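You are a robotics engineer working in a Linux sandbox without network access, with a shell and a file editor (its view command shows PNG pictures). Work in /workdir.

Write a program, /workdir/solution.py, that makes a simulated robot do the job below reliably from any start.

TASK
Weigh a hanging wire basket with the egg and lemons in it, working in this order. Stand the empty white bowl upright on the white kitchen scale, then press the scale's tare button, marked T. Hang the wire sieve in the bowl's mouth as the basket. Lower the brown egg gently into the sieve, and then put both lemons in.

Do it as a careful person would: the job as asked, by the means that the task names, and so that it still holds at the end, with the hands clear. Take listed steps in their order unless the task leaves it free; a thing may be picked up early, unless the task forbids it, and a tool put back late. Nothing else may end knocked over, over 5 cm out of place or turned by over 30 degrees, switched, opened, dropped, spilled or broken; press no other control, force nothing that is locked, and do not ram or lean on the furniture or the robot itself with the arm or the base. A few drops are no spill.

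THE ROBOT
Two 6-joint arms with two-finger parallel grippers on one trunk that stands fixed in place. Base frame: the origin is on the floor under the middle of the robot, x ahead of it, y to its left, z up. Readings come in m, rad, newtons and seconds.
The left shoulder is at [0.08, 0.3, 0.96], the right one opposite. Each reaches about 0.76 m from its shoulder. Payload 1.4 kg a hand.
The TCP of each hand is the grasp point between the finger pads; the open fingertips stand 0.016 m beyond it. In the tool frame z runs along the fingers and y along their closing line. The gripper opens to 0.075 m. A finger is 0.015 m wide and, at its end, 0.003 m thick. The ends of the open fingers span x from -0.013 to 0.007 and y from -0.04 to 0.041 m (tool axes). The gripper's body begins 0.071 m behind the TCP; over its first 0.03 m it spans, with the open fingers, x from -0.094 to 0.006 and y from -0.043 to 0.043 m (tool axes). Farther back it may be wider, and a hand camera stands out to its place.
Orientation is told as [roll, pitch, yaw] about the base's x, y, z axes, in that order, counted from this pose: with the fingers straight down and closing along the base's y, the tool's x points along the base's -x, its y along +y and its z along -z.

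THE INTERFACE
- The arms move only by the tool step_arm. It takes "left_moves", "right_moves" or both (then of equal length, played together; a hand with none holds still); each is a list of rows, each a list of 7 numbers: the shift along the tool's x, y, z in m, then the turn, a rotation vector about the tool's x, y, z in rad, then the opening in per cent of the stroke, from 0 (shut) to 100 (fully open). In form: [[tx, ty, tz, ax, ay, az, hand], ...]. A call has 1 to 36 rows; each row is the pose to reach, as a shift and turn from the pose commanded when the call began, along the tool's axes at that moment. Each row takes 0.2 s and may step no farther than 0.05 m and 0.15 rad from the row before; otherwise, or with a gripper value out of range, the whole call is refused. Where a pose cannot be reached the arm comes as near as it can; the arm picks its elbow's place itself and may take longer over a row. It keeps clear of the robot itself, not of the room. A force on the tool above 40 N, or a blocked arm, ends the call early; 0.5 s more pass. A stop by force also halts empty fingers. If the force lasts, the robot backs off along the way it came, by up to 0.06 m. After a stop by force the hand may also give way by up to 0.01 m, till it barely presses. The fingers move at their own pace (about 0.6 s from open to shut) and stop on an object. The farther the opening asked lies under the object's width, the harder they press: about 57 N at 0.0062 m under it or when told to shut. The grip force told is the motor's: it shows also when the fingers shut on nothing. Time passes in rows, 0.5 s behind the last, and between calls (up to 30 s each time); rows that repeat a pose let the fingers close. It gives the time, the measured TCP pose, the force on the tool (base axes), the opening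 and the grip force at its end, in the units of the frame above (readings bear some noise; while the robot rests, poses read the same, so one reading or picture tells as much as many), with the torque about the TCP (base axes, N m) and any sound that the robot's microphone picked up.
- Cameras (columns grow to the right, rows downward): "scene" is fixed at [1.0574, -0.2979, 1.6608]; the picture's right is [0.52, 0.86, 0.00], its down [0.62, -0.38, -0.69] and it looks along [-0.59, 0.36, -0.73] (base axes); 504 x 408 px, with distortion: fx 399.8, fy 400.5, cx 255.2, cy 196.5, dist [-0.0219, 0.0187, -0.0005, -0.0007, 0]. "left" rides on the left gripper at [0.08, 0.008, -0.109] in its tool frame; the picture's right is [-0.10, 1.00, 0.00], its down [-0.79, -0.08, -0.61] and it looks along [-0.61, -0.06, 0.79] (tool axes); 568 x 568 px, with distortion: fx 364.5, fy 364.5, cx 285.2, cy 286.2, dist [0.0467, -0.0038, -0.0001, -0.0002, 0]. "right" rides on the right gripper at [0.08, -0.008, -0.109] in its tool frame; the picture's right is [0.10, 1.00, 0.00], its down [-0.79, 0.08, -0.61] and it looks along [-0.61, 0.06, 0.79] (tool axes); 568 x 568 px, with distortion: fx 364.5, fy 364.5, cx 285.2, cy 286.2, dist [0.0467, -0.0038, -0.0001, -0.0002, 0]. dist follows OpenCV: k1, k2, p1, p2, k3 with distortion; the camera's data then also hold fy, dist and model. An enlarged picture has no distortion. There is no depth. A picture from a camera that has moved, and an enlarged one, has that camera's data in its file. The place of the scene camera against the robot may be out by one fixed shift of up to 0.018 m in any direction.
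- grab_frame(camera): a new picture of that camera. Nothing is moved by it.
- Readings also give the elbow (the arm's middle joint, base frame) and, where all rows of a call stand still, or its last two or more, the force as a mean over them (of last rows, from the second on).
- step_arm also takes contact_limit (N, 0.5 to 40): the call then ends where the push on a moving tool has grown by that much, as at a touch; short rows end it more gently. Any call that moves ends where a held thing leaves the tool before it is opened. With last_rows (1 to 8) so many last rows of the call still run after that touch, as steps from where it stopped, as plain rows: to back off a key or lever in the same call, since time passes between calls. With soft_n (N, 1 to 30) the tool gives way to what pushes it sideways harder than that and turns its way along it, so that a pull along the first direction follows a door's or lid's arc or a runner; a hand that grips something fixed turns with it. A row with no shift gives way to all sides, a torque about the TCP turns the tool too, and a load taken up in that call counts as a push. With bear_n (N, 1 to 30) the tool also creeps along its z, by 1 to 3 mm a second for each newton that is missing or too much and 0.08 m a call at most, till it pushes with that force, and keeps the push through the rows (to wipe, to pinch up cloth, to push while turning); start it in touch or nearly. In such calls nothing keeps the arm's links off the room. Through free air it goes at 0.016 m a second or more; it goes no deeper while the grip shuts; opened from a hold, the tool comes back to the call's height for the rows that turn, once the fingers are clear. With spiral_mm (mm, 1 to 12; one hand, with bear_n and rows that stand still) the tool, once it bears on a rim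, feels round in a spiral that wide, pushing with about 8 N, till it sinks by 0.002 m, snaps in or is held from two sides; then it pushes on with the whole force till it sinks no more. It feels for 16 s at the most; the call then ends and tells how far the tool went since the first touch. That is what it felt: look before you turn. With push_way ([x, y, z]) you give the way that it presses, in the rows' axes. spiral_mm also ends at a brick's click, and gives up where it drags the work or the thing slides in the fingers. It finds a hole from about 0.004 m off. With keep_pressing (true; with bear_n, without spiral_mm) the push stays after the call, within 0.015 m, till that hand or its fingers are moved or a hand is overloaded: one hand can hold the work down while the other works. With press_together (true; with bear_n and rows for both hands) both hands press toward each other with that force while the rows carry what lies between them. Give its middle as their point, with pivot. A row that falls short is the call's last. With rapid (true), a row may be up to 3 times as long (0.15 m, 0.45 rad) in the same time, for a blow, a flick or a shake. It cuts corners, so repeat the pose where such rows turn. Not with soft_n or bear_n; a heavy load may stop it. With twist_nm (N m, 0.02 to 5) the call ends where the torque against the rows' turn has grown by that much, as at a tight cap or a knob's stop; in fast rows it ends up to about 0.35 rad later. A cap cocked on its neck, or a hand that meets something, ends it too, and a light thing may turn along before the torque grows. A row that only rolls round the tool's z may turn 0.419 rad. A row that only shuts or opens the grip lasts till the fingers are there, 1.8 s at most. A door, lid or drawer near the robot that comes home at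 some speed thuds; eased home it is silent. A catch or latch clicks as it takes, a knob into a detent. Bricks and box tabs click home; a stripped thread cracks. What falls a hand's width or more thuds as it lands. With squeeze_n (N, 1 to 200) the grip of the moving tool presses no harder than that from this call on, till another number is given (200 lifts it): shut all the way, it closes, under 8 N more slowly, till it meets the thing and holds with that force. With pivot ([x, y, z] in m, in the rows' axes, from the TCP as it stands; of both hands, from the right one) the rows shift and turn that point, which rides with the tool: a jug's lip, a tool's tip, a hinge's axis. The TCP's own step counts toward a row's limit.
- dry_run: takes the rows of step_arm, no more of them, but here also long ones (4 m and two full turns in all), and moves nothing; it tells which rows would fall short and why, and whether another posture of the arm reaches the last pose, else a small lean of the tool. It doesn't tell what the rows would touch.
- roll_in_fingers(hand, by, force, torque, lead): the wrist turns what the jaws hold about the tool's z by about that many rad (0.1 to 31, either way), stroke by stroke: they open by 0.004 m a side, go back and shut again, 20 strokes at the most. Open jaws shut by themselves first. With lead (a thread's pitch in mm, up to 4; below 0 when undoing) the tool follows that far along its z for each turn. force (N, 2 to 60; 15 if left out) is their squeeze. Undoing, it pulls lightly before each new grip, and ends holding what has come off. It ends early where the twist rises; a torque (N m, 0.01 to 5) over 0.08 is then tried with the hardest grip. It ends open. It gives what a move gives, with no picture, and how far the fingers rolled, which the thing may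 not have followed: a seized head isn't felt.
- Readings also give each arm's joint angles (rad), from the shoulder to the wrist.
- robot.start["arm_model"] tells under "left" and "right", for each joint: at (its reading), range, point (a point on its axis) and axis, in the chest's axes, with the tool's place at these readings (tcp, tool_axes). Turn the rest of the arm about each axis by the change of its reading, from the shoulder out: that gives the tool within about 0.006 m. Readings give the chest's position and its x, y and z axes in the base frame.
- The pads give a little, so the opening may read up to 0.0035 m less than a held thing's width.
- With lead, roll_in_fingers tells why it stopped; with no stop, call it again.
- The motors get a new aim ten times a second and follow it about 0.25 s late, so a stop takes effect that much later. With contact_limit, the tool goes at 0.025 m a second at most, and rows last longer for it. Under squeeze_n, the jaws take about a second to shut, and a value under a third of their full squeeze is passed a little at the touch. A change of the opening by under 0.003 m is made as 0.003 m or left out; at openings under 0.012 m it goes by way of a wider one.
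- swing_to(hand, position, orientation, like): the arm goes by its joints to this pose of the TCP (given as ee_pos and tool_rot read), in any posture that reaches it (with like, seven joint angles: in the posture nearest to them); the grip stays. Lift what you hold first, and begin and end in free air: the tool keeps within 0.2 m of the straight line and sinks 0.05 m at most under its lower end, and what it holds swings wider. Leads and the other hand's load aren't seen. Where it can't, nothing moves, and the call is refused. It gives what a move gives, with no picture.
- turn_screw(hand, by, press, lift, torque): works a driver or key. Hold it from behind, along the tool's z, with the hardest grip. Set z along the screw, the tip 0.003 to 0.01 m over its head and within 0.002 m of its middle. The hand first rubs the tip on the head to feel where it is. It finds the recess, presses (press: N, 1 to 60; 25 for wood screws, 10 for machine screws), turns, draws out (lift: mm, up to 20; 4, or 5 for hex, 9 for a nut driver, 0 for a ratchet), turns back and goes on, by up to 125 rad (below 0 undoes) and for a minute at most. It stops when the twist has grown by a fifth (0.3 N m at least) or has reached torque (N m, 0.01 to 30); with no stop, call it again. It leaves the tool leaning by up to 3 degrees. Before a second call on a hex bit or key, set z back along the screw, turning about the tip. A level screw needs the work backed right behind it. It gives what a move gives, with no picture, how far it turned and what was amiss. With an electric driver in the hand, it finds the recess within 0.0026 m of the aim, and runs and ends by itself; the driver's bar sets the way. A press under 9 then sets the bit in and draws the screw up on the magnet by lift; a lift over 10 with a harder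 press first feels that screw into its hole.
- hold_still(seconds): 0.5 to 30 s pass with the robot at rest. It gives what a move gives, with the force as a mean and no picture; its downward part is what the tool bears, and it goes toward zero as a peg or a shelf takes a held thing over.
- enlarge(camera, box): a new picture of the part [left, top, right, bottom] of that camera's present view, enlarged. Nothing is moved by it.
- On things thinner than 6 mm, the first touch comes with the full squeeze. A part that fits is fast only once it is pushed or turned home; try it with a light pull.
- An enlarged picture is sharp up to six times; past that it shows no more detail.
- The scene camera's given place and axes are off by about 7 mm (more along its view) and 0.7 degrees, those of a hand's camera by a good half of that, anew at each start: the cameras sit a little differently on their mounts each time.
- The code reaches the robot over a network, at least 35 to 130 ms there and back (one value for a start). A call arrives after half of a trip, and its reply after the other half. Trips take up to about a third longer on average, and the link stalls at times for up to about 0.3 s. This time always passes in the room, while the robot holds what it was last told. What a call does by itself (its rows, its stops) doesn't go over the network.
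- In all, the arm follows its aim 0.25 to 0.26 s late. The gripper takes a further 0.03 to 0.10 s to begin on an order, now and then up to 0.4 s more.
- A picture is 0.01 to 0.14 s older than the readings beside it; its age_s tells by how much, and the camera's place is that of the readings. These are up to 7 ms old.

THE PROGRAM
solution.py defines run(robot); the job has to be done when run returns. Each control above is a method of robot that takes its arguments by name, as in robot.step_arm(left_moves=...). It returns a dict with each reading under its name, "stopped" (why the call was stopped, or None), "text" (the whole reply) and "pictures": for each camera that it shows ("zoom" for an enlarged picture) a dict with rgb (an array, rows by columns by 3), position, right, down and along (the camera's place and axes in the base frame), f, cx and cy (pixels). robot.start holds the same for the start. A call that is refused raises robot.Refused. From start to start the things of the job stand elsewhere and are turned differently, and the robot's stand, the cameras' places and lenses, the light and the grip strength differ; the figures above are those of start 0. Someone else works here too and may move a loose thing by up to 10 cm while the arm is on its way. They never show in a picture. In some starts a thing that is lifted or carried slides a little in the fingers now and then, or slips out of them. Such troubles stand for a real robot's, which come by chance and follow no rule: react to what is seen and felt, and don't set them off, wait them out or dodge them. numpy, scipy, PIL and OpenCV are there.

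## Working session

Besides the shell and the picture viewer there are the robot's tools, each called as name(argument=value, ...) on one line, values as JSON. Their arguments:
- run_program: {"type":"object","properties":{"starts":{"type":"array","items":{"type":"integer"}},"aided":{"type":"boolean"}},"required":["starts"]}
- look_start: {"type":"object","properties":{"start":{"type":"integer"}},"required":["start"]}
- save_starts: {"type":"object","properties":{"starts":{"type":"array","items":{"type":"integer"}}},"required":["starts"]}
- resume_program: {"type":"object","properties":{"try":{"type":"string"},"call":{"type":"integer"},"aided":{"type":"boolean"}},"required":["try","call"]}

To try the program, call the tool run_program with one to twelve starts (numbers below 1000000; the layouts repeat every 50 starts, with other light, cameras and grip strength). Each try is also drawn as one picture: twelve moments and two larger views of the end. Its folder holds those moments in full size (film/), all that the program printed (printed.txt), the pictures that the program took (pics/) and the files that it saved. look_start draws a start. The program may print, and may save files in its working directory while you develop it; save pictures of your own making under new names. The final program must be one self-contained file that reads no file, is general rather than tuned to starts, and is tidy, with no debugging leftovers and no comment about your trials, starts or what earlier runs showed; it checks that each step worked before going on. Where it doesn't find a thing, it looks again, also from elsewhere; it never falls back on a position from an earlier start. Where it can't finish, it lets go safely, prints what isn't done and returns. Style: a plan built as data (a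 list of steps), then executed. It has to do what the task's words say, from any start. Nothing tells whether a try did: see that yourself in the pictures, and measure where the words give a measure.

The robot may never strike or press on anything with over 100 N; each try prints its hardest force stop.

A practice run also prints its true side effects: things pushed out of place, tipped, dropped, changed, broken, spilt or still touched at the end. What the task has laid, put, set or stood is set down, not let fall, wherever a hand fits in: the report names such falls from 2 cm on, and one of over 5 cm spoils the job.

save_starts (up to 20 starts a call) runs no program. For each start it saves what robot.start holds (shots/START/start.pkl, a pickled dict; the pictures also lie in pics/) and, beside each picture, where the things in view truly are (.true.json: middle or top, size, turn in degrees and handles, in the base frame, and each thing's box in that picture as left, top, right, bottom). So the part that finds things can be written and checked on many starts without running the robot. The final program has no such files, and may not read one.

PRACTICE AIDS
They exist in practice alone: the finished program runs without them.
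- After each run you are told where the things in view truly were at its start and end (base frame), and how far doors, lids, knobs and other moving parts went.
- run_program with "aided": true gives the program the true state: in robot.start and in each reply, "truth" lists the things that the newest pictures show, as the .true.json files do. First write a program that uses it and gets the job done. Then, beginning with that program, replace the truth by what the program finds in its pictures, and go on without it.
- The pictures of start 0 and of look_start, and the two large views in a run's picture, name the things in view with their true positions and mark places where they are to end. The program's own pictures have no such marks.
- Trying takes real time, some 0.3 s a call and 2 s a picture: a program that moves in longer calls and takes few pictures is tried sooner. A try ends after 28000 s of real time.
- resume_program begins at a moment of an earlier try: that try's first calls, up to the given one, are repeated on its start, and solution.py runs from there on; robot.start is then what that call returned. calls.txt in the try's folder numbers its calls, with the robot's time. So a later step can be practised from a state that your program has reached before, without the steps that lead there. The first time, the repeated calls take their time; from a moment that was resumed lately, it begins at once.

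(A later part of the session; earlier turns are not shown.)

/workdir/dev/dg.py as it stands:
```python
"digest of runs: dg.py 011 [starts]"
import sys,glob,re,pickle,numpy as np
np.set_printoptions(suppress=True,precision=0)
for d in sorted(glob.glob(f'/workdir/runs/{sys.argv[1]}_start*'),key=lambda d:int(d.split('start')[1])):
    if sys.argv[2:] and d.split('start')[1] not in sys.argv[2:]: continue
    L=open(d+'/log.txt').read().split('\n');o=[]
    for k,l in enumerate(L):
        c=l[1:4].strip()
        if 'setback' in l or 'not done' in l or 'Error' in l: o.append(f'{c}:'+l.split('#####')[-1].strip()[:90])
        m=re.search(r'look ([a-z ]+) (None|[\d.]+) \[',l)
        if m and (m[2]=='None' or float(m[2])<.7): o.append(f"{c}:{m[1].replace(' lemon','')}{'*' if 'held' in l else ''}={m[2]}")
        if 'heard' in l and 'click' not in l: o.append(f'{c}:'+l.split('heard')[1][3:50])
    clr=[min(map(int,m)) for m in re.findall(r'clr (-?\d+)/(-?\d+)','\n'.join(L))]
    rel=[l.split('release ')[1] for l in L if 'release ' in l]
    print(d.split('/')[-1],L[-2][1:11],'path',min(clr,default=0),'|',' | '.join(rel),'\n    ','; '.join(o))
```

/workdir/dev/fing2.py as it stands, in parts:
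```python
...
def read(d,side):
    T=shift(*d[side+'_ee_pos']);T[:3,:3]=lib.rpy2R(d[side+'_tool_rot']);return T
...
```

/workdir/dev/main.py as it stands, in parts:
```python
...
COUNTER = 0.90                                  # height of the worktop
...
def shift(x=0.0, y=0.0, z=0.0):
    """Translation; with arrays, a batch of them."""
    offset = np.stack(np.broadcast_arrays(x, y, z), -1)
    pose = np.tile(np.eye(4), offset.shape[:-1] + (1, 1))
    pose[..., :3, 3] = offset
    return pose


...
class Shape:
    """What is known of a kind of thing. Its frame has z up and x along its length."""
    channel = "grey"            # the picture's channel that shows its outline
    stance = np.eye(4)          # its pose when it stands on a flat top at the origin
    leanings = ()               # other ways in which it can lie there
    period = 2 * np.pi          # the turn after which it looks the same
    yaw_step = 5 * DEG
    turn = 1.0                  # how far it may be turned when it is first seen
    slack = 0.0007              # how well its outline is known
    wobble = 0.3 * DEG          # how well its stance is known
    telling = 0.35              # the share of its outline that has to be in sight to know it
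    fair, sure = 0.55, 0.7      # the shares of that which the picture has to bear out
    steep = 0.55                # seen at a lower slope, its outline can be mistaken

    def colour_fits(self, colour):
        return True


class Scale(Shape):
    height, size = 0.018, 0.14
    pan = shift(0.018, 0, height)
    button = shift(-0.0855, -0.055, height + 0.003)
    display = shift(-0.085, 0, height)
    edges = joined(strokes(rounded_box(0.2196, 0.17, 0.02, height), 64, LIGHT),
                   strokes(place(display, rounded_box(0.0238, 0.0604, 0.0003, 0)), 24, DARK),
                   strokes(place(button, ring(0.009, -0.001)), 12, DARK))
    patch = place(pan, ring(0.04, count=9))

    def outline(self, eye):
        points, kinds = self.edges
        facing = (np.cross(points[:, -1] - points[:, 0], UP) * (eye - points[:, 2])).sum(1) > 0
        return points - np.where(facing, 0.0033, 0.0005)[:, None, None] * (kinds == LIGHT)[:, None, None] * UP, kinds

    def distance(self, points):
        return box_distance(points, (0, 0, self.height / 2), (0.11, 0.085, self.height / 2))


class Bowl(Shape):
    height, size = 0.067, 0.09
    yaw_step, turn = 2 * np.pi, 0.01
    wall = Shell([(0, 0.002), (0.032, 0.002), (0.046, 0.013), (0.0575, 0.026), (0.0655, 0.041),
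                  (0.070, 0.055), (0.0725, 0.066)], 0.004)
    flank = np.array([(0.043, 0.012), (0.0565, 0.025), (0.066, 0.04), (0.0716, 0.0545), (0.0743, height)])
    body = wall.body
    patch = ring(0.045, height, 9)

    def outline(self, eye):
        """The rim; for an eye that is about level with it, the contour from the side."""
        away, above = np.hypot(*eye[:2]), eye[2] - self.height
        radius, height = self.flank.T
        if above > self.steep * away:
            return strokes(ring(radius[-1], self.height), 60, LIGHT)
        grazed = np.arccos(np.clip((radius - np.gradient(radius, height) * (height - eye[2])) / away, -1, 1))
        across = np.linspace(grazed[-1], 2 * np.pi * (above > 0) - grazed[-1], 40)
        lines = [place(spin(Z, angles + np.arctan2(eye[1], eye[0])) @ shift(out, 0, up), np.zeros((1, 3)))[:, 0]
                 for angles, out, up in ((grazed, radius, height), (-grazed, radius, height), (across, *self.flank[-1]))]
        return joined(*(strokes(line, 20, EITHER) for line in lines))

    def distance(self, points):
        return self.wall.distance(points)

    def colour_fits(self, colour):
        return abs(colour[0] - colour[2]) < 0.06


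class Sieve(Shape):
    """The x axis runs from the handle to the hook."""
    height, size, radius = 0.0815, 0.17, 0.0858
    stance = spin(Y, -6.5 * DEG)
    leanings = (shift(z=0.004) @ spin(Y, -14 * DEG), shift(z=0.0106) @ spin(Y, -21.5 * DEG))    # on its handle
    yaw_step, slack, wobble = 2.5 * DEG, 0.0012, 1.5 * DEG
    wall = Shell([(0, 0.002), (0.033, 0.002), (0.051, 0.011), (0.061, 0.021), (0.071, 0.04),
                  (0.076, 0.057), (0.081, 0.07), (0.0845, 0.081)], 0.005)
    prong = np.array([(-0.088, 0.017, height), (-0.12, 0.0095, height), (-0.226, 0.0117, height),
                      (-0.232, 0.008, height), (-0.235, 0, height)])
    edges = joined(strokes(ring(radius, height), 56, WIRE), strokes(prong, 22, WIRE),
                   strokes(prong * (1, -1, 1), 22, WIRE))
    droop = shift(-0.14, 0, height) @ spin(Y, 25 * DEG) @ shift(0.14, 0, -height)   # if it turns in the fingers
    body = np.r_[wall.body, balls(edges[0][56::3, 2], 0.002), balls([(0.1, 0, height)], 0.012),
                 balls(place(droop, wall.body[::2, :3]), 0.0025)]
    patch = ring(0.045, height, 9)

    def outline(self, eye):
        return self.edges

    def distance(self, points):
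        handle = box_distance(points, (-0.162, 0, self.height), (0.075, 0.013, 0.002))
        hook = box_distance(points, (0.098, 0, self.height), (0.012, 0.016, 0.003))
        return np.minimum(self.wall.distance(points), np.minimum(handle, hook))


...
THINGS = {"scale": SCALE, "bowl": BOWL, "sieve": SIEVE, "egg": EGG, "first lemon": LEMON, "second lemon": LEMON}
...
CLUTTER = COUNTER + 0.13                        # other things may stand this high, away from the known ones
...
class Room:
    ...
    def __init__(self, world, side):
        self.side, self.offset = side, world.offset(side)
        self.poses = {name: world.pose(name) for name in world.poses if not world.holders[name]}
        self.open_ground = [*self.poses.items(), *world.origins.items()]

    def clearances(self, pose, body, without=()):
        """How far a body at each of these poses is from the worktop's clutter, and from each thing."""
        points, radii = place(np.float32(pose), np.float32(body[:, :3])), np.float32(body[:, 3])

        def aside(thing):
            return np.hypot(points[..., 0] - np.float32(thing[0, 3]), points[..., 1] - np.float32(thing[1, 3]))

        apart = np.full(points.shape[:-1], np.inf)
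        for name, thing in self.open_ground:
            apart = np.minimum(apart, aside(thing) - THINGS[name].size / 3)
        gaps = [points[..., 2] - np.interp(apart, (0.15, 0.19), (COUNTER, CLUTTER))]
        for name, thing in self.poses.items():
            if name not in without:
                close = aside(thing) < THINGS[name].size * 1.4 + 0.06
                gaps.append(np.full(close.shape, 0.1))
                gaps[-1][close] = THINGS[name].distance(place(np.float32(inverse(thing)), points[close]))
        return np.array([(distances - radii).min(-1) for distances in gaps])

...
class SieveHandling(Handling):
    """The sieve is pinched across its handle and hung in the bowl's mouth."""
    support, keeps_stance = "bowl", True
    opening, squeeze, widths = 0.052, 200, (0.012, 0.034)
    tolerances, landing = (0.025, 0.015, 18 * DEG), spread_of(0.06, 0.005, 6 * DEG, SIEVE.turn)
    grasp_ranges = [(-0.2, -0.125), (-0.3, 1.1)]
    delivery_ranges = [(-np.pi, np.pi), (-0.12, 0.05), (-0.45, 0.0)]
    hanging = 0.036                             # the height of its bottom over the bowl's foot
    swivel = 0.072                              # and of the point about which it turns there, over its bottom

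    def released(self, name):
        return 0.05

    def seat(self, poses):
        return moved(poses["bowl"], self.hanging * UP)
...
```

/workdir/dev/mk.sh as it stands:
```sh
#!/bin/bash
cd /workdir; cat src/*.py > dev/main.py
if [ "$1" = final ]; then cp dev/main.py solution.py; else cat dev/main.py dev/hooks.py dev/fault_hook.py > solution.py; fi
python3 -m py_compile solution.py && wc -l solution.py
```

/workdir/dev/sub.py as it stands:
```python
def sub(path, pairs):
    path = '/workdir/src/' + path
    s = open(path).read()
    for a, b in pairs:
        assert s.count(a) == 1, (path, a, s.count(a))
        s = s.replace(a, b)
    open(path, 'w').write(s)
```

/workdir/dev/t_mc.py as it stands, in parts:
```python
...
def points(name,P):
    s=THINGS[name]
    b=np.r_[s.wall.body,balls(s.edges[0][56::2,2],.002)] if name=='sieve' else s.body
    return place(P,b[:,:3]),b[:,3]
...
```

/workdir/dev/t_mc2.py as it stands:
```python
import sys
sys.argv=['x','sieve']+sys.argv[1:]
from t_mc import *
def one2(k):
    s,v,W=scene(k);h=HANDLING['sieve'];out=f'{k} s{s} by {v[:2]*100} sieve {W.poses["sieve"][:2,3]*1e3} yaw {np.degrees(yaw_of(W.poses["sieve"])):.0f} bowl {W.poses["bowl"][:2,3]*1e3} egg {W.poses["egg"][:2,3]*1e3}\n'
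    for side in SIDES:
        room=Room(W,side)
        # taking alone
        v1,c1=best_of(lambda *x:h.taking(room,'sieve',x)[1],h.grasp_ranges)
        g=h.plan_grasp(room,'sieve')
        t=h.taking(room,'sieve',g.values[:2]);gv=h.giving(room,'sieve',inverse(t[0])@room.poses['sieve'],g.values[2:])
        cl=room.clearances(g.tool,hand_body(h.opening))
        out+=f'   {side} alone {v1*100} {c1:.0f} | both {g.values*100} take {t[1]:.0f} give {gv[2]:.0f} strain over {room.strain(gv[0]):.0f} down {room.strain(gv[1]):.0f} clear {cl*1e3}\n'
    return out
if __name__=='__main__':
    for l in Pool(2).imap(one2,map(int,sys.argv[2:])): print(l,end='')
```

View /workdir/view/a.png

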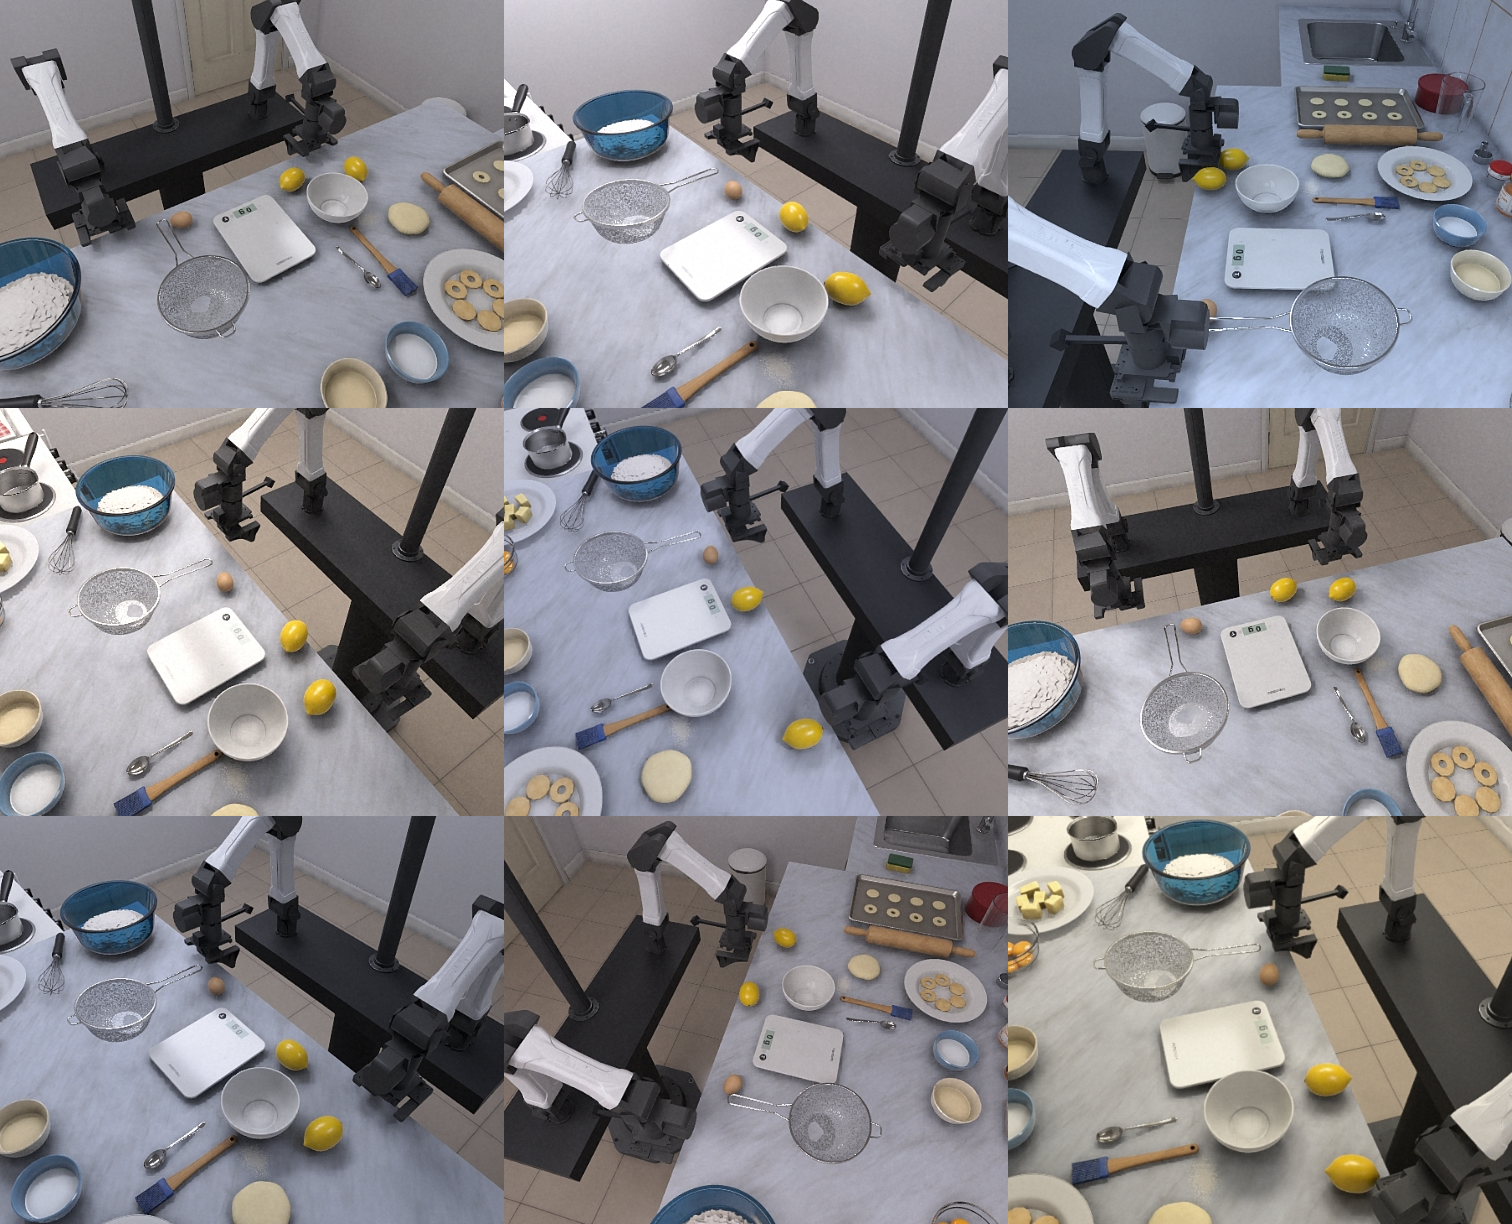

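```bash
cd /workdir; cat dev/sub.py; python3 - <<'E'
exec(open('/workdir/dev/sub.py').read())
sub('b_shapes.py',[
('''    steep = 0.55                # seen at a lower slope, its outline can be mistaken
''','''    steep = 0.55                # seen at a lower slope, its outline can be mistaken
    free = ((0.0, 0.17),)       # circles along it, as middle and radius, in which no unknown thing stands
'''),
('''    height, size = 0.018, 0.14
''','''    height, size, free = 0.018, 0.14, ((0.0, 0.2),)
'''),
('''    height, size = 0.067, 0.09
''','''    height, size, free = 0.067, 0.09, ((0.0, 0.18),)
'''),
('''    height, size, radius = 0.0815, 0.17, 0.0858
''','''    height, size, radius, free = 0.0815, 0.17, 0.0858, ((0.0, 0.2), (-0.28, 0.11))
'''),
])
sub('f_planner.py',[
('''        self.open_ground = [*self.poses.items(), *world.origins.items()]
''','''        self.open_ground = [(pose @ shift(along), radius) for name, pose in [*self.poses.items(), *world.origins.items()]
                            for along, radius in THINGS[name].free]
'''),
('''        apart = np.full(points.shape[:-1], np.inf)
        for name, thing in self.open_ground:
            apart = np.minimum(apart, aside(thing) - THINGS[name].size / 3)
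        gaps = [points[..., 2] - np.interp(apart, (0.15, 0.19), (COUNTER, CLUTTER))]
''','''        outside = np.full(points.shape[:-1], np.inf)
        for middle, radius in self.open_ground:
            outside = np.minimum(outside, aside(middle) - radius)
        gaps = [points[..., 2] - np.interp(outside, (0, 0.04), (COUNTER, CLUTTER))]
'''),
('(-np.pi, np.pi), (-0.12, 0.05), (-0.45, 0.0)]','(-np.pi, np.pi), (-0.2, 0.05), (-0.45, 0.0)]'),
])
E
grep -n "open_ground" -r dev/*.py | grep -v main.py; cat src/*.py > dev/main.py; cd dev; python3 t_mc2.py 0 9 21 22
```

```text
def sub(path, pairs):
    path = '/workdir/src/' + path
    s = open(path).read()
    for a, b in pairs:
        assert s.count(a) == 1, (path, a, s.count(a))
        s = s.replace(a, b)
    open(path, 'w').write(s)
0 s12 by [ 4. -9.] sieve [ 758. -276.] yaw 7 bowl [618.  10.] egg [ 470. -140.]
   left alone [-13.  71.] 32088 | both [-14.  71.  -8.  -1. -24.] take 32089 give 2 strain over 0 down 0 clear [-8. 94. 94. 13. 94. 94. 94.]
   right alone [-14.  49.] 6 | both [-14.  57.  26.  -1. -22.] take 6 give 2 strain over 0 down 0 clear [ 7. 94. 94. 13. 94. 94. 94.]
9 s17 by [-2. -9.] sieve [ 701. -282.] yaw 2 bowl [618.  10.] egg [ 470. -140.]
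   left alone [-14.  71.] 24353 | both [-14.  71.  -9.   0. -31.] take 24353 give 3 strain over 0 down 0 clear [-8. 94. 94. 13. 78. 94. 94.]
   right alone [-14.  49.] 5 | both [-14.  57.  25.  -1. -22.] take 5 give 2 strain over 0 down 0 clear [ 8. 94. 94. 13. 79. 94. 94.]
21 s6 by [-6. -5.] sieve [ 608. -290.] yaw 10 bowl [568. -40.] egg [ 420. -190.]
   left alone [-12.  67.] 28124 | both [-12.  67. -21.   1. -22.] take 28124 give 2 strain over 0 down 0 clear [ 1. 94. 94. 13. 62. 94. 94.]
   right alone [-14.  49.] 3 | both [-14.  57.  14.  -0. -11.] take 3 give 0 strain over 0 down 0 clear [ 8. 94. 94. 13. 65. 94. 94.]
22 s7 by [-10.   2.] sieve [ 624. -166.] yaw 5 bowl [618.  10.] egg [ 470. -140.]
   left alone [-12.  81.] 5325 | both [-12.  81.   2.   1. -30.] take 5326 give 3 strain over 0 down 0 clear [-18.  94.  76.  13.  -9.  94.  94.]
   right alone [-17.  34.] 9 | both [-17.  35.  37.  -4. -25.] take 10 give 5 strain over 0 down 1 clear [ 3. 94. 94. 13.  3. 94. 94.]
```

```bash
cd /workdir; python3 dev/faults.py 3=sieve:lift:1 17=sieve:carry:0.3 4=l1:carry:0.2 6=l2:lift:1; dev/mk.sh
```

```text
{1.782: ('sieve', 'lift', 1.0), 2.508: ('sieve', 'carry', 0.3), 1.91: ('first lemon', 'carry', 0.2), 2.354: ('second lemon', 'lift', 1.0)}
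1813 solution.py
```

run_program(starts=[19,52,53,17,104,56], aided=true)

```text
start 19: the program ran to its end; ended at 415 s after 236 calls; force stops 0; side effects: none; picture: runs/015_start19/film.png
truly, at the start (base frame, m): cereal bowl middle [0.551, 0.147, 0.934], turned 87.0 degrees; kitchen scale pan top [0.578, -0.04, 0.918], turned -90.0 degrees; kitchen scale tare button middle [0.474, -0.095, 0.919], slid to -0.0 (shut 0.0, open 0.002); sieve middle [0.6, -0.24, 0.946], turned -180.0 degrees; egg middle [0.42, -0.19, 0.92], turned -22.0 degrees; lemon middle [0.396, 0.106, 0.928]; lemon middle [0.415, 0.287, 0.929]; top baking unit drawer middle [0.584, -0.388, 0.771], slid to 0.0 (shut 0.0, open 0.475); glass mixing bowl middle [0.5, -0.56, 0.959], turned -90.0 degrees; kitchen scale middle [0.56, -0.04, 0.909], turned -90.0 degrees; second baking unit drawer middle [0.584, -0.388, 0.629], slid to 0.0 (shut 0.0, open 0.475); biscuit dough middle [0.7, 0.3, 0.912]; left baking cupboard door middle [0.386, 0.572, 0.506], turned to 0.0 degrees (shut 0.0, open 108.0)
truly, at the end (base frame, m): cereal bowl middle [0.573, -0.045, 0.952], turned 83.0 degrees; kitchen scale tare button middle [0.474, -0.095, 0.919], slid to -0.0 (shut 0.0, open 0.002); sieve middle [0.508, -0.05, 1.008], turned -176.0 degrees; egg middle [0.589, -0.015, 0.984], turned -25.0 degrees; lemon middle [0.581, -0.075, 0.991]; lemon middle [0.543, -0.024, 0.995]; glass mixing bowl middle [0.5, -0.56, 0.959], turned -90.0 degrees; top baking unit drawer middle [0.584, -0.388, 0.771], slid to 0.0 (shut 0.0, open 0.475)
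truly, parts that move: kitchen scale tare button slides from 0 (shut) to 2 (open) mm: -0 at the start, -0 to 1.3 on the way, -0 at the end; top baking unit drawer slides from 0 (shut) to 475 (open) mm: 0 at the start, 0 to 0 on the way, 0 at the end; second baking unit drawer slides from 0 (shut) to 475 (open) mm: 0 at the start, 0 to 0 on the way, 0 at the end; left baking cupboard door turns from 0 (shut) to 108 (open) degrees: 0 at the start, 0 to 0 on the way, 0 at the end; right baking cupboard door turns from 0 (shut) to 108 (open) degrees: 0 at the start, 0 to 0 on the way, 0 at the end
bring the empty hands above the things
find the things
stand the bowl on the scale
press the tare button
hang the sieve in the bowl
lower the egg into the sieve
put the first lemon in
put the second lemon in
draw back and look the result over
all done

start 52: the program ran to its end; ended at 436 s after 244 calls; force stops 0; side effects: none; picture: runs/015_start52/film.png
truly, at the start (base frame, m): cereal bowl middle [0.58, 0.16, 0.934], turned -180.0 degrees; kitchen scale pan top [0.578, -0.04, 0.918], turned -90.0 degrees; kitchen scale tare button middle [0.474, -0.095, 0.919], slid to -0.0 (shut 0.0, open 0.002); sieve middle [0.6, -0.24, 0.946], turned -180.0 degrees; egg middle [0.42, -0.19, 0.92], turned -22.0 degrees; lemon middle [0.446, 0.118, 0.928]; lemon middle [0.405, 0.223, 0.929]; top baking unit drawer middle [0.584, -0.388, 0.771], slid to 0.0 (shut 0.0, open 0.475); glass mixing bowl middle [0.5, -0.56, 0.959], turned -90.0 degrees; kitchen scale middle [0.56, -0.04, 0.909], turned -90.0 degrees; second baking unit drawer middle [0.584, -0.388, 0.629], slid to 0.0 (shut 0.0, open 0.475); biscuit dough middle [0.7, 0.3, 0.912]; left baking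 cupboard door middle [0.386, 0.572, 0.506], turned to 0.0 degrees (shut 0.0, open 108.0)
truly, at the end (base frame, m): cereal bowl middle [0.576, -0.043, 0.952], turned -179.0 degrees; kitchen scale tare button middle [0.474, -0.095, 0.919], slid to -0.0 (shut 0.0, open 0.002); sieve middle [0.511, -0.049, 1.008], turned -175.0 degrees; egg middle [0.606, -0.025, 0.983], turned -54.0 degrees; lemon middle [0.587, -0.072, 0.991]; lemon middle [0.558, -0.021, 0.997]; glass mixing bowl middle [0.5, -0.56, 0.959], turned -90.0 degrees; top baking unit drawer middle [0.584, -0.388, 0.771], slid to 0.0 (shut 0.0, open 0.475)
truly, parts that move: kitchen scale tare button slides from 0 (shut) to 2 (open) mm: -0 at the start, -0 to 0.9 on the way, -0 at the end; top baking unit drawer slides from 0 (shut) to 475 (open) mm: 0 at the start, 0 to 0 on the way, 0 at the end; second baking unit drawer slides from 0 (shut) to 475 (open) mm: 0 at the start, 0 to 0 on the way, 0 at the end; left baking cupboard door turns from 0 (shut) to 108 (open) degrees: 0 at the start, 0 to 0 on the way, 0 at the end; right baking cupboard door turns from 0 (shut) to 108 (open) degrees: 0 at the start, 0 to 0 on the way, 0 at the end
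bring the empty hands above the things
find the things
stand the bowl on the scale
press the tare button
hang the sieve in the bowl
lower the egg into the sieve
put the first lemon in
put the second lemon in
draw back and look the result over
all done

start 53: the program ran to its end; ended at 542 s after 273 calls; force stops 0; side effects: none; picture: runs/015_start53/film.png
truly, at the start (base frame, m): cereal bowl middle [0.63, 0.21, 0.934], turned -180.0 degrees; kitchen scale pan top [0.628, 0.01, 0.918], turned -90.0 degrees; kitchen scale tare button middle [0.524, -0.045, 0.919], slid to -0.0 (shut 0.0, open 0.002); sieve middle [0.65, -0.19, 0.946], turned -180.0 degrees; egg middle [0.47, -0.14, 0.92], turned -22.0 degrees; lemon middle [0.437, 0.035, 0.928]; lemon middle [0.505, 0.245, 0.929]; glass mixing bowl middle [0.55, -0.51, 0.959], turned -90.0 degrees; top baking unit drawer middle [0.634, -0.338, 0.771], slid to 0.0 (shut 0.0, open 0.475); right baking cupboard door middle [0.436, 0.184, 0.506], turned to 0.0 degrees (shut 0.0, open 108.0); second baking unit drawer middle [0.634, -0.338, 0.629], slid to 0.0 (shut 0.0, open 0.475); kitchen scale middle [0.61, 0.01, 0.909], turned -90.0 degrees; biscuit dough middle [0.75, 0.35, 0.912]
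truly, at the end (base frame, m): cereal bowl middle [0.618, 0.006, 0.952], turned 176.0 degrees; kitchen scale tare button middle [0.524, -0.045, 0.919], slid to -0.0 (shut 0.0, open 0.002); sieve middle [0.556, -0.015, 1.009], turned -162.0 degrees; egg middle [0.601, 0.032, 0.981], turned 14.0 degrees; lemon middle [0.604, -0.021, 0.99]; lemon middle [0.651, 0.015, 0.993]; glass mixing bowl middle [0.55, -0.51, 0.959], turned -90.0 degrees
truly, parts that move: kitchen scale tare button slides from 0 (shut) to 2 (open) mm: -0 at the start, -0 to 1.1 on the way, -0 at the end; top baking unit drawer slides from 0 (shut) to 475 (open) mm: 0 at the start, 0 to 0 on the way, 0 at the end; right baking cupboard door turns from 0 (shut) to 108 (open) degrees: 0 at the start, 0 to 0 on the way, 0 at the end; second baking unit drawer slides from 0 (shut) to 475 (open) mm: 0 at the start, 0 to 0 on the way, 0 at the end
bring the empty hands above the things
find the things
stand the bowl on the scale
press the tare button
hang the sieve in the bowl
FORCED DROP ('sieve', 'lift', 1.0) [ 716.7 -178.5  919.4]
setback: left the tool (forced)
bring the empty hands above the things
find the things
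hang the sieve in the bowl
lower the egg into the sieve
put the first lemon in
put the second lemon in
draw back and look the result over
all done

start 17: the program ran to its end; ended at 678 s after 301 calls; force stops 0; side effects: none; picture: runs/015_start17/film.png
truly, at the start (base frame, m): cereal bowl middle [0.596, 0.184, 0.934], turned -91.0 degrees; kitchen scale pan top [0.628, 0.01, 0.918], turned -90.0 degrees; kitchen scale tare button middle [0.524, -0.045, 0.919], slid to -0.0 (shut 0.0, open 0.002); sieve middle [0.65, -0.19, 0.946], turned -180.0 degrees; egg middle [0.47, -0.14, 0.92], turned -22.0 degrees; lemon middle [0.436, 0.138, 0.928]; lemon middle [0.485, 0.391, 0.929]; glass mixing bowl middle [0.55, -0.51, 0.959], turned -90.0 degrees; top baking unit drawer middle [0.634, -0.338, 0.771], slid to 0.0 (shut 0.0, open 0.475); second baking unit drawer middle [0.634, -0.338, 0.629], slid to 0.0 (shut 0.0, open 0.475); right baking cupboard door middle [0.436, 0.184, 0.506], turned to 0.0 degrees (shut 0.0, open 108.0); kitchen scale middle [0.61, 0.01, 0.909], turned -90.0 degrees; biscuit dough middle [0.75, 0.35, 0.912]
truly, at the end (base frame, m): cereal bowl middle [0.618, 0.012, 0.952], turned -114.0 degrees; kitchen scale tare button middle [0.524, -0.045, 0.919], slid to -0.0 (shut 0.0, open 0.002); sieve middle [0.555, -0.003, 1.008], turned -167.0 degrees; egg middle [0.651, 0.018, 0.982], turned 15.0 degrees; lemon middle [0.612, -0.018, 0.99]; lemon middle [0.594, 0.04, 0.996]; glass mixing bowl middle [0.55, -0.51, 0.959], turned -90.0 degrees
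truly, parts that move: kitchen scale tare button slides from 0 (shut) to 2 (open) mm: -0 at the start, -0 to 1.9 on the way, -0 at the end; top baking unit drawer slides from 0 (shut) to 475 (open) mm: 0 at the start, 0 to 0 on the way, 0 at the end; second baking unit drawer slides from 0 (shut) to 475 (open) mm: 0 at the start, 0 to 0 on the way, 0 at the end; right baking cupboard door turns from 0 (shut) to 108 (open) degrees: 0 at the start, 0 to 0 on the way, 0 at the end
bring the empty hands above the things
find the things
stand the bowl on the scale
press the tare button
hang the sieve in the bowl
FORCED DROP ('sieve', 'carry', 0.3) [ 706.9 -204.4 1004.1]
setback: left the tool (forced)
bring the empty hands above the things
find the things
hang the sieve in the bowl
lower the egg into the sieve
put the first lemon in
put the second lemon in
draw back and look the result over
all done

start 104: the program ran to its end; ended at 506 s after 285 calls; force stops 0; side effects: none; picture: runs/015_start104/film.png
truly, at the start (base frame, m): cereal bowl middle [0.63, 0.11, 0.934], turned -180.0 degrees; kitchen scale pan top [0.628, -0.09, 0.918], turned -90.0 degrees; kitchen scale tare button middle [0.524, -0.145, 0.919], slid to -0.0 (shut 0.0, open 0.002); sieve middle [0.65, -0.29, 0.946], turned -180.0 degrees; egg middle [0.47, -0.24, 0.92], turned -22.0 degrees; lemon middle [0.438, 0.083, 0.928]; lemon middle [0.446, 0.259, 0.929]; kitchen scale middle [0.61, -0.09, 0.909], turned -90.0 degrees; top baking unit drawer middle [0.634, -0.438, 0.771], slid to 0.0 (shut 0.0, open 0.475); glass mixing bowl middle [0.55, -0.61, 0.959], turned -90.0 degrees; second baking unit drawer middle [0.634, -0.438, 0.629], slid to 0.0 (shut 0.0,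 open 0.475); biscuit dough middle [0.75, 0.25, 0.912]
truly, at the end (base frame, m): cereal bowl middle [0.617, -0.094, 0.952], turned 163.0 degrees; kitchen scale pan top [0.628, -0.09, 0.918], turned -90.0 degrees; kitchen scale tare button middle [0.524, -0.145, 0.919], slid to -0.0 (shut 0.0, open 0.002); sieve middle [0.551, -0.099, 1.007], turned -177.0 degrees; egg middle [0.625, -0.061, 0.982], turned -92.0 degrees; lemon middle [0.652, -0.09, 1.021]; lemon middle [0.591, -0.107, 0.99]; glass mixing bowl middle [0.55, -0.61, 0.959], turned -90.0 degrees
truly, parts that move: kitchen scale tare button slides from 0 (shut) to 2 (open) mm: -0 at the start, -0 to 2 on the way, -0 at the end; top baking unit drawer slides from 0 (shut) to 475 (open) mm: 0 at the start, 0 to 0 on the way, 0 at the end; second baking unit drawer slides from 0 (shut) to 475 (open) mm: 0 at the start, 0 to 0 on the way, 0 at the end; right baking cupboard door turns from 0 (shut) to 108 (open) degrees: 0 at the start, 0 to 0 on the way, 0 at the end
bring the empty hands above the things
find the things
stand the bowl on the scale
press the tare button
hang the sieve in the bowl
lower the egg into the sieve
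put the first lemon in
FORCED DROP ('first lemon', 'carry', 0.2) [ 502.2  196.  1001.4]
setback: left the tool (forced)
bring the empty hands above the things
find the things
put the first lemon in
put the second lemon in
draw back and look the result over
all done

start 56: the program ran to its end; ended at 431 s after 235 calls; force stops 0; side effects: none; picture: runs/015_start56/film.png
truly, at the start (base frame, m): cereal bowl middle [0.532, 0.146, 0.934], turned -79.0 degrees; kitchen scale pan top [0.578, -0.04, 0.918], turned -90.0 degrees; kitchen scale tare button middle [0.474, -0.095, 0.919], slid to -0.0 (shut 0.0, open 0.002); sieve middle [0.6, -0.24, 0.946], turned -180.0 degrees; egg middle [0.42, -0.19, 0.92], turned -22.0 degrees; lemon middle [0.391, 0.209, 0.928]; lemon middle [0.439, 0.297, 0.929]; top baking unit drawer middle [0.584, -0.388, 0.771], slid to 0.0 (shut 0.0, open 0.475); glass mixing bowl middle [0.5, -0.56, 0.959], turned -90.0 degrees; kitchen scale middle [0.56, -0.04, 0.909], turned -90.0 degrees; second baking unit drawer middle [0.584, -0.388, 0.629], slid to 0.0 (shut 0.0, open 0.475); biscuit dough middle [0.7, 0.3, 0.912]; right baking cupboard door middle [0.386, 0.134, 0.506], turned to 0.0 degrees (shut 0.0, open 108.0)
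truly, at the end (base frame, m): cereal bowl middle [0.573, -0.042, 0.952], turned -84.0 degrees; kitchen scale tare button middle [0.474, -0.095, 0.919], slid to -0.0 (shut 0.0, open 0.002); sieve middle [0.508, -0.048, 1.009], turned -175.0 degrees; egg middle [0.601, -0.032, 0.982], turned -59.0 degrees; lemon middle [0.576, -0.074, 0.99]; lemon middle [0.558, -0.017, 1.001]; glass mixing bowl middle [0.5, -0.56, 0.959], turned -90.0 degrees; top baking unit drawer middle [0.584, -0.388, 0.771], slid to 0.0 (shut 0.0, open 0.475); biscuit dough middle [0.7, 0.3, 0.912]
truly, parts that move: kitchen scale tare button slides from 0 (shut) to 2 (open) mm: -0 at the start, -0 to 1.3 on the way, -0 at the end; top baking unit drawer slides from 0 (shut) to 475 (open) mm: 0 at the start, 0 to 0 on the way, 0 at the end; second baking unit drawer slides from 0 (shut) to 475 (open) mm: 0 at the start, 0 to 0 on the way, 0 at the end; right baking cupboard door turns from 0 (shut) to 108 (open) degrees: 0 at the start, 0 to 0 on the way, 0 at the end
bring the empty hands above the things
find the things
stand the bowl on the scale
press the tare button
hang the sieve in the bowl
lower the egg into the sieve
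put the first lemon in
put the second lemon in
draw back and look the result over
all done
```

```bash
cd /workdir; python3 dev/dg.py 015; python3 dev/events.py 015
```

```text
015_start17 300 677.6] path 8 | bow d2,0 c35 | sie d4,4 c71 | egg d8,-11 c4 | fir d19,-35 c9 | sec d44,-41 c4 
     17:sieve=0.56; 146:'thud')]; 147:setback: left the tool (forced); 218:egg*=None; 281:second*=0.56; 283:second*=0.62; 288:second*=None
015_start19 235 414.4] path 17 | bow d3,-0 c31 | sie d1,-2 c68 | egg d5,-5 c4 | fir d4,-35 c9 | sec d7,-35 c9 
     155:egg*=None; 183:sieve=None
015_start52 243 435.6] path 7 | bow d1,0 c32 | sie d4,0 c50 | egg d9,-9 c8 | fir d30,-30 c7 | sec d5,-33 c9 
     153:egg*=None
015_start53 272 542.3] path 5 | bow d4,-0 c34 | sie d1,0 c70 | egg d4,-15 c6 | fir d13,-30 c7 | sec d9,-40 c7 
     118:setback: left the tool (forced); 193:egg*=None; 260:second*=None; 270:egg=None
015_start56 234 430.1] path 13 | bow d4,0 c33 | sie d1,0 c50 | egg d2,-7 c9 | fir d3,-29 c6 | sec d4,-25 c6 
     153:egg*=None
015_start104 284 504.9] path 24 | bow d5,0 c43 | sie d2,-0 c47 | egg d4,-5 c7 | fir d29,-37 c7 | sec d18,-32 c4 
     162:egg*=None; 191:setback: left the tool (forced); 241:first=0.65; 268:first=0.39
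015_start17 [] {'bow': 3.7, 'sie': 20.7, 'egg': 1.0, 'fir': 2.7, 'sec': 0.7}
015_start19 [] {'bow': 3.1, 'sie': 2.3, 'egg': 0.7, 'fir': 3.2, 'sec': 1.5}
015_start52 [] {'bow': 1.1, 'sie': 8.5, 'egg': 1.5, 'fir': 3.5, 'sec': 1.9}
015_start53 [] {'bow': 2.5, 'sie': 3.8, 'egg': 2.8, 'fir': 3.3, 'sec': 3.2}
015_start56 [] {'bow': 2.8, 'sie': 2.3, 'egg': 1.3, 'fir': 3.2, 'sec': 1.8}
015_start104 [] {'bow': 17.5, 'sie': 2.6, 'egg': 1.0, 'fir': 13.9, 'sec': 4.0}
```

```bash
cd /workdir; cat dev/events.py; grep -n "sieve" runs/015_start19/log.txt | cut -c1-170 | head -30
```

```text
"events.py RUN : true displacements of things at rest, and in-hand shifts"
import sys,glob,pickle,numpy as np,re
np.set_printoptions(suppress=True,precision=0)
for d in sorted(glob.glob(f'/workdir/runs/{sys.argv[1]}_start*'),key=lambda d:int(d.split('start')[1])):
    S=pickle.load(open(d+'/shots.pkl','rb'));last={};o=[]
    for s in S:
        for t in s['truth'] or []:
            n=t['name']
            if n not in('cereal bowl','sieve','egg','lemon','kitchen scale'):continue
            p=np.array(t['centre']);k=n
            if n=='lemon':
                c=[k for k in last if k.startswith('lemon')]
                k=min(c,key=lambda k:np.linalg.norm(last[k]-p)) if len(c)==2 else f'lemon{len(c)}'
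            if k in last and abs(p[2]-last[k][2])<.003 and p[2]<.948 and np.linalg.norm(p-last[k])>.012 and np.linalg.norm(p-last[k])<.11:o.append(f"{s['call']}:{n} {(p-last[k])*1e3}")
            last[k]=p
    H={}
    for l in open(d+'/log.txt'):
        m=re.search(r'look ([a-z ]+) .* held \[(.*?)\] \[(.*?)\]',l)
        if m:H.setdefault(m[1],[]).append([float(x) for x in m[2].split()])
    print(d.split('/')[-1],o,{n[:3]:round(float(np.linalg.norm(np.ptp(h,axis=0))),1) for n,h in H.items()})
17:[ 16  16.8] look sieve 0.86 [s16:1.00/0.86/0.7] at [ 678.3 -236.1  900.1] yaw -0 tilt 6.1 err [10.3  3.8  1.6]
18:[ 16  16.8] find sieve [] at [ 678.3 -236.1  900.1] yaw -0 tilt 6.1 err [10.3  3.8  1.6]
96:[ 95 146.0] ##### hang the sieve in the bowl
98:[ 97 149.0] plan grasp sieve left 8560.8 tilt 69
99:[ 97 149.0] plan grasp sieve right 4.7 tilt 46
102:[101 158.8] look sieve 0.84 [s101:1.00/0.83/0.7 r100:0.73/0.84/0.6] at [ 668.4 -236.4  900.5] yaw -0 tilt 6.3 err [0.4 3.  1.9]
103:[101 158.8] plan grasp sieve right 4.7 tilt 46
108:[107 165.3] look sieve 0.86 [s107:0.81/0.80/0.8 r106:0.64/0.86/1.0 r106:0.64/0.84/1.0] at [ 668.7 -236.6  900.5] yaw 0 tilt 6.3 err [0.6 2.8 1.8]
111:[111 167.9] look sieve 0.89 [s111:0.72/0.78/0.9 s111:0.72/0.76/0.9 r110:0.62/0.89/0.7 r110:0.62/0.87/0.7] at [ 668.8 -236.9  900.4] yaw 0 tilt 6.4 err [0.7 2.5 1.7]
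115:[116 173.6] look sieve 0.92 [s116:0.73/0.84/0.8 s116:0.74/0.85/0.9 r115:0.37/0.92/0.9 r115:0.37/0.89/1.2] at [ 665.4 -235.7  922.7] yaw 0 tilt 5.1 err [1.3 3.9 3.4] h
116:[116 173.6] plan delivery sieve 0.1 tilt 40 rel [ 0.1  0.  36. ]
118:[119 181.9] look sieve 0.86 [s119:0.72/0.82/1.3 s119:0.72/0.81/1.3 r118:0.37/0.84/0.4 r118:0.36/0.86/0.6 r118:0.39/0.85/1.5 r118:0.38/0.82/1.4] at [ 575.8  -44.1 1079
120:[119 181.9] plan delivery sieve 0.1 tilt 40 rel [ 0.1  0.  36. ]
123:[123 186.3] look sieve 0.93 [s123:0.71/0.93/0.9 r122:0.37/0.86/0.3 r122:0.38/0.92/0.3 r122:0.36/0.89/1.2 r122:0.37/0.86/1.2] at [573.3 -39.6 982.6] yaw 4 tilt 0.5 err
130:[131 203.6] look sieve 0.93 [s131:1.00/0.90/0.4 r130:0.57/0.93/0.5 r130:0.57/0.88/2.3 r130:0.57/0.96/2.4] at [573.8 -42.7 957.1] yaw 4 tilt 2.2 err [1.7 1.5 0.3]
132:[131 203.6] ##### lower the egg into the sieve
155:[151 249.9] look sieve 0.93 [s151:0.90/0.93/1.0 r149:0.55/0.89/1.9 r149:0.52/0.83/1.9] at [574.1 -41.5 957.6] yaw 4 tilt 2.4 err [2.1 2.3 0.9]
167:[163 275.6] look sieve 1.0 [r163:0.78/0.90/1.5 r163:0.77/0.90/2.2] at [574.  -41.2 957.7] yaw 4 tilt 2.4 err [1.9 2.8 0.9]
193:[183 319.6] look sieve None [s183:0.28/0.96/1.0 l181:0.24/0.75/0.9 l181:0.24/0.71/0.9] at [574.3 -41.6 958. ] yaw 4 tilt 2.5 err [2.2 2.4 1.2]
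205:[195 343.2] look sieve 1.0 [l195:0.71/0.94/1.4] at [574.4 -41.7 957.8] yaw 4 tilt 2.4 err [2.3 2.5 2.1]
233:[218 382.7] look sieve 0.94 [s218:0.66/0.94/1.1 l217:0.52/0.81/1.3 l217:0.52/0.79/1.2] at [573.9 -40.7 957.8] yaw 4 tilt 2.4 err [1.7 3.5 2. ]
246:[229 407.6] look sieve 1.0 [l229:0.74/0.73/2.4 l229:0.74/0.88/1.8] at [574.  -40.8 957.9] yaw 4 tilt 2.4 err [1.7 3.5 2.1]
```

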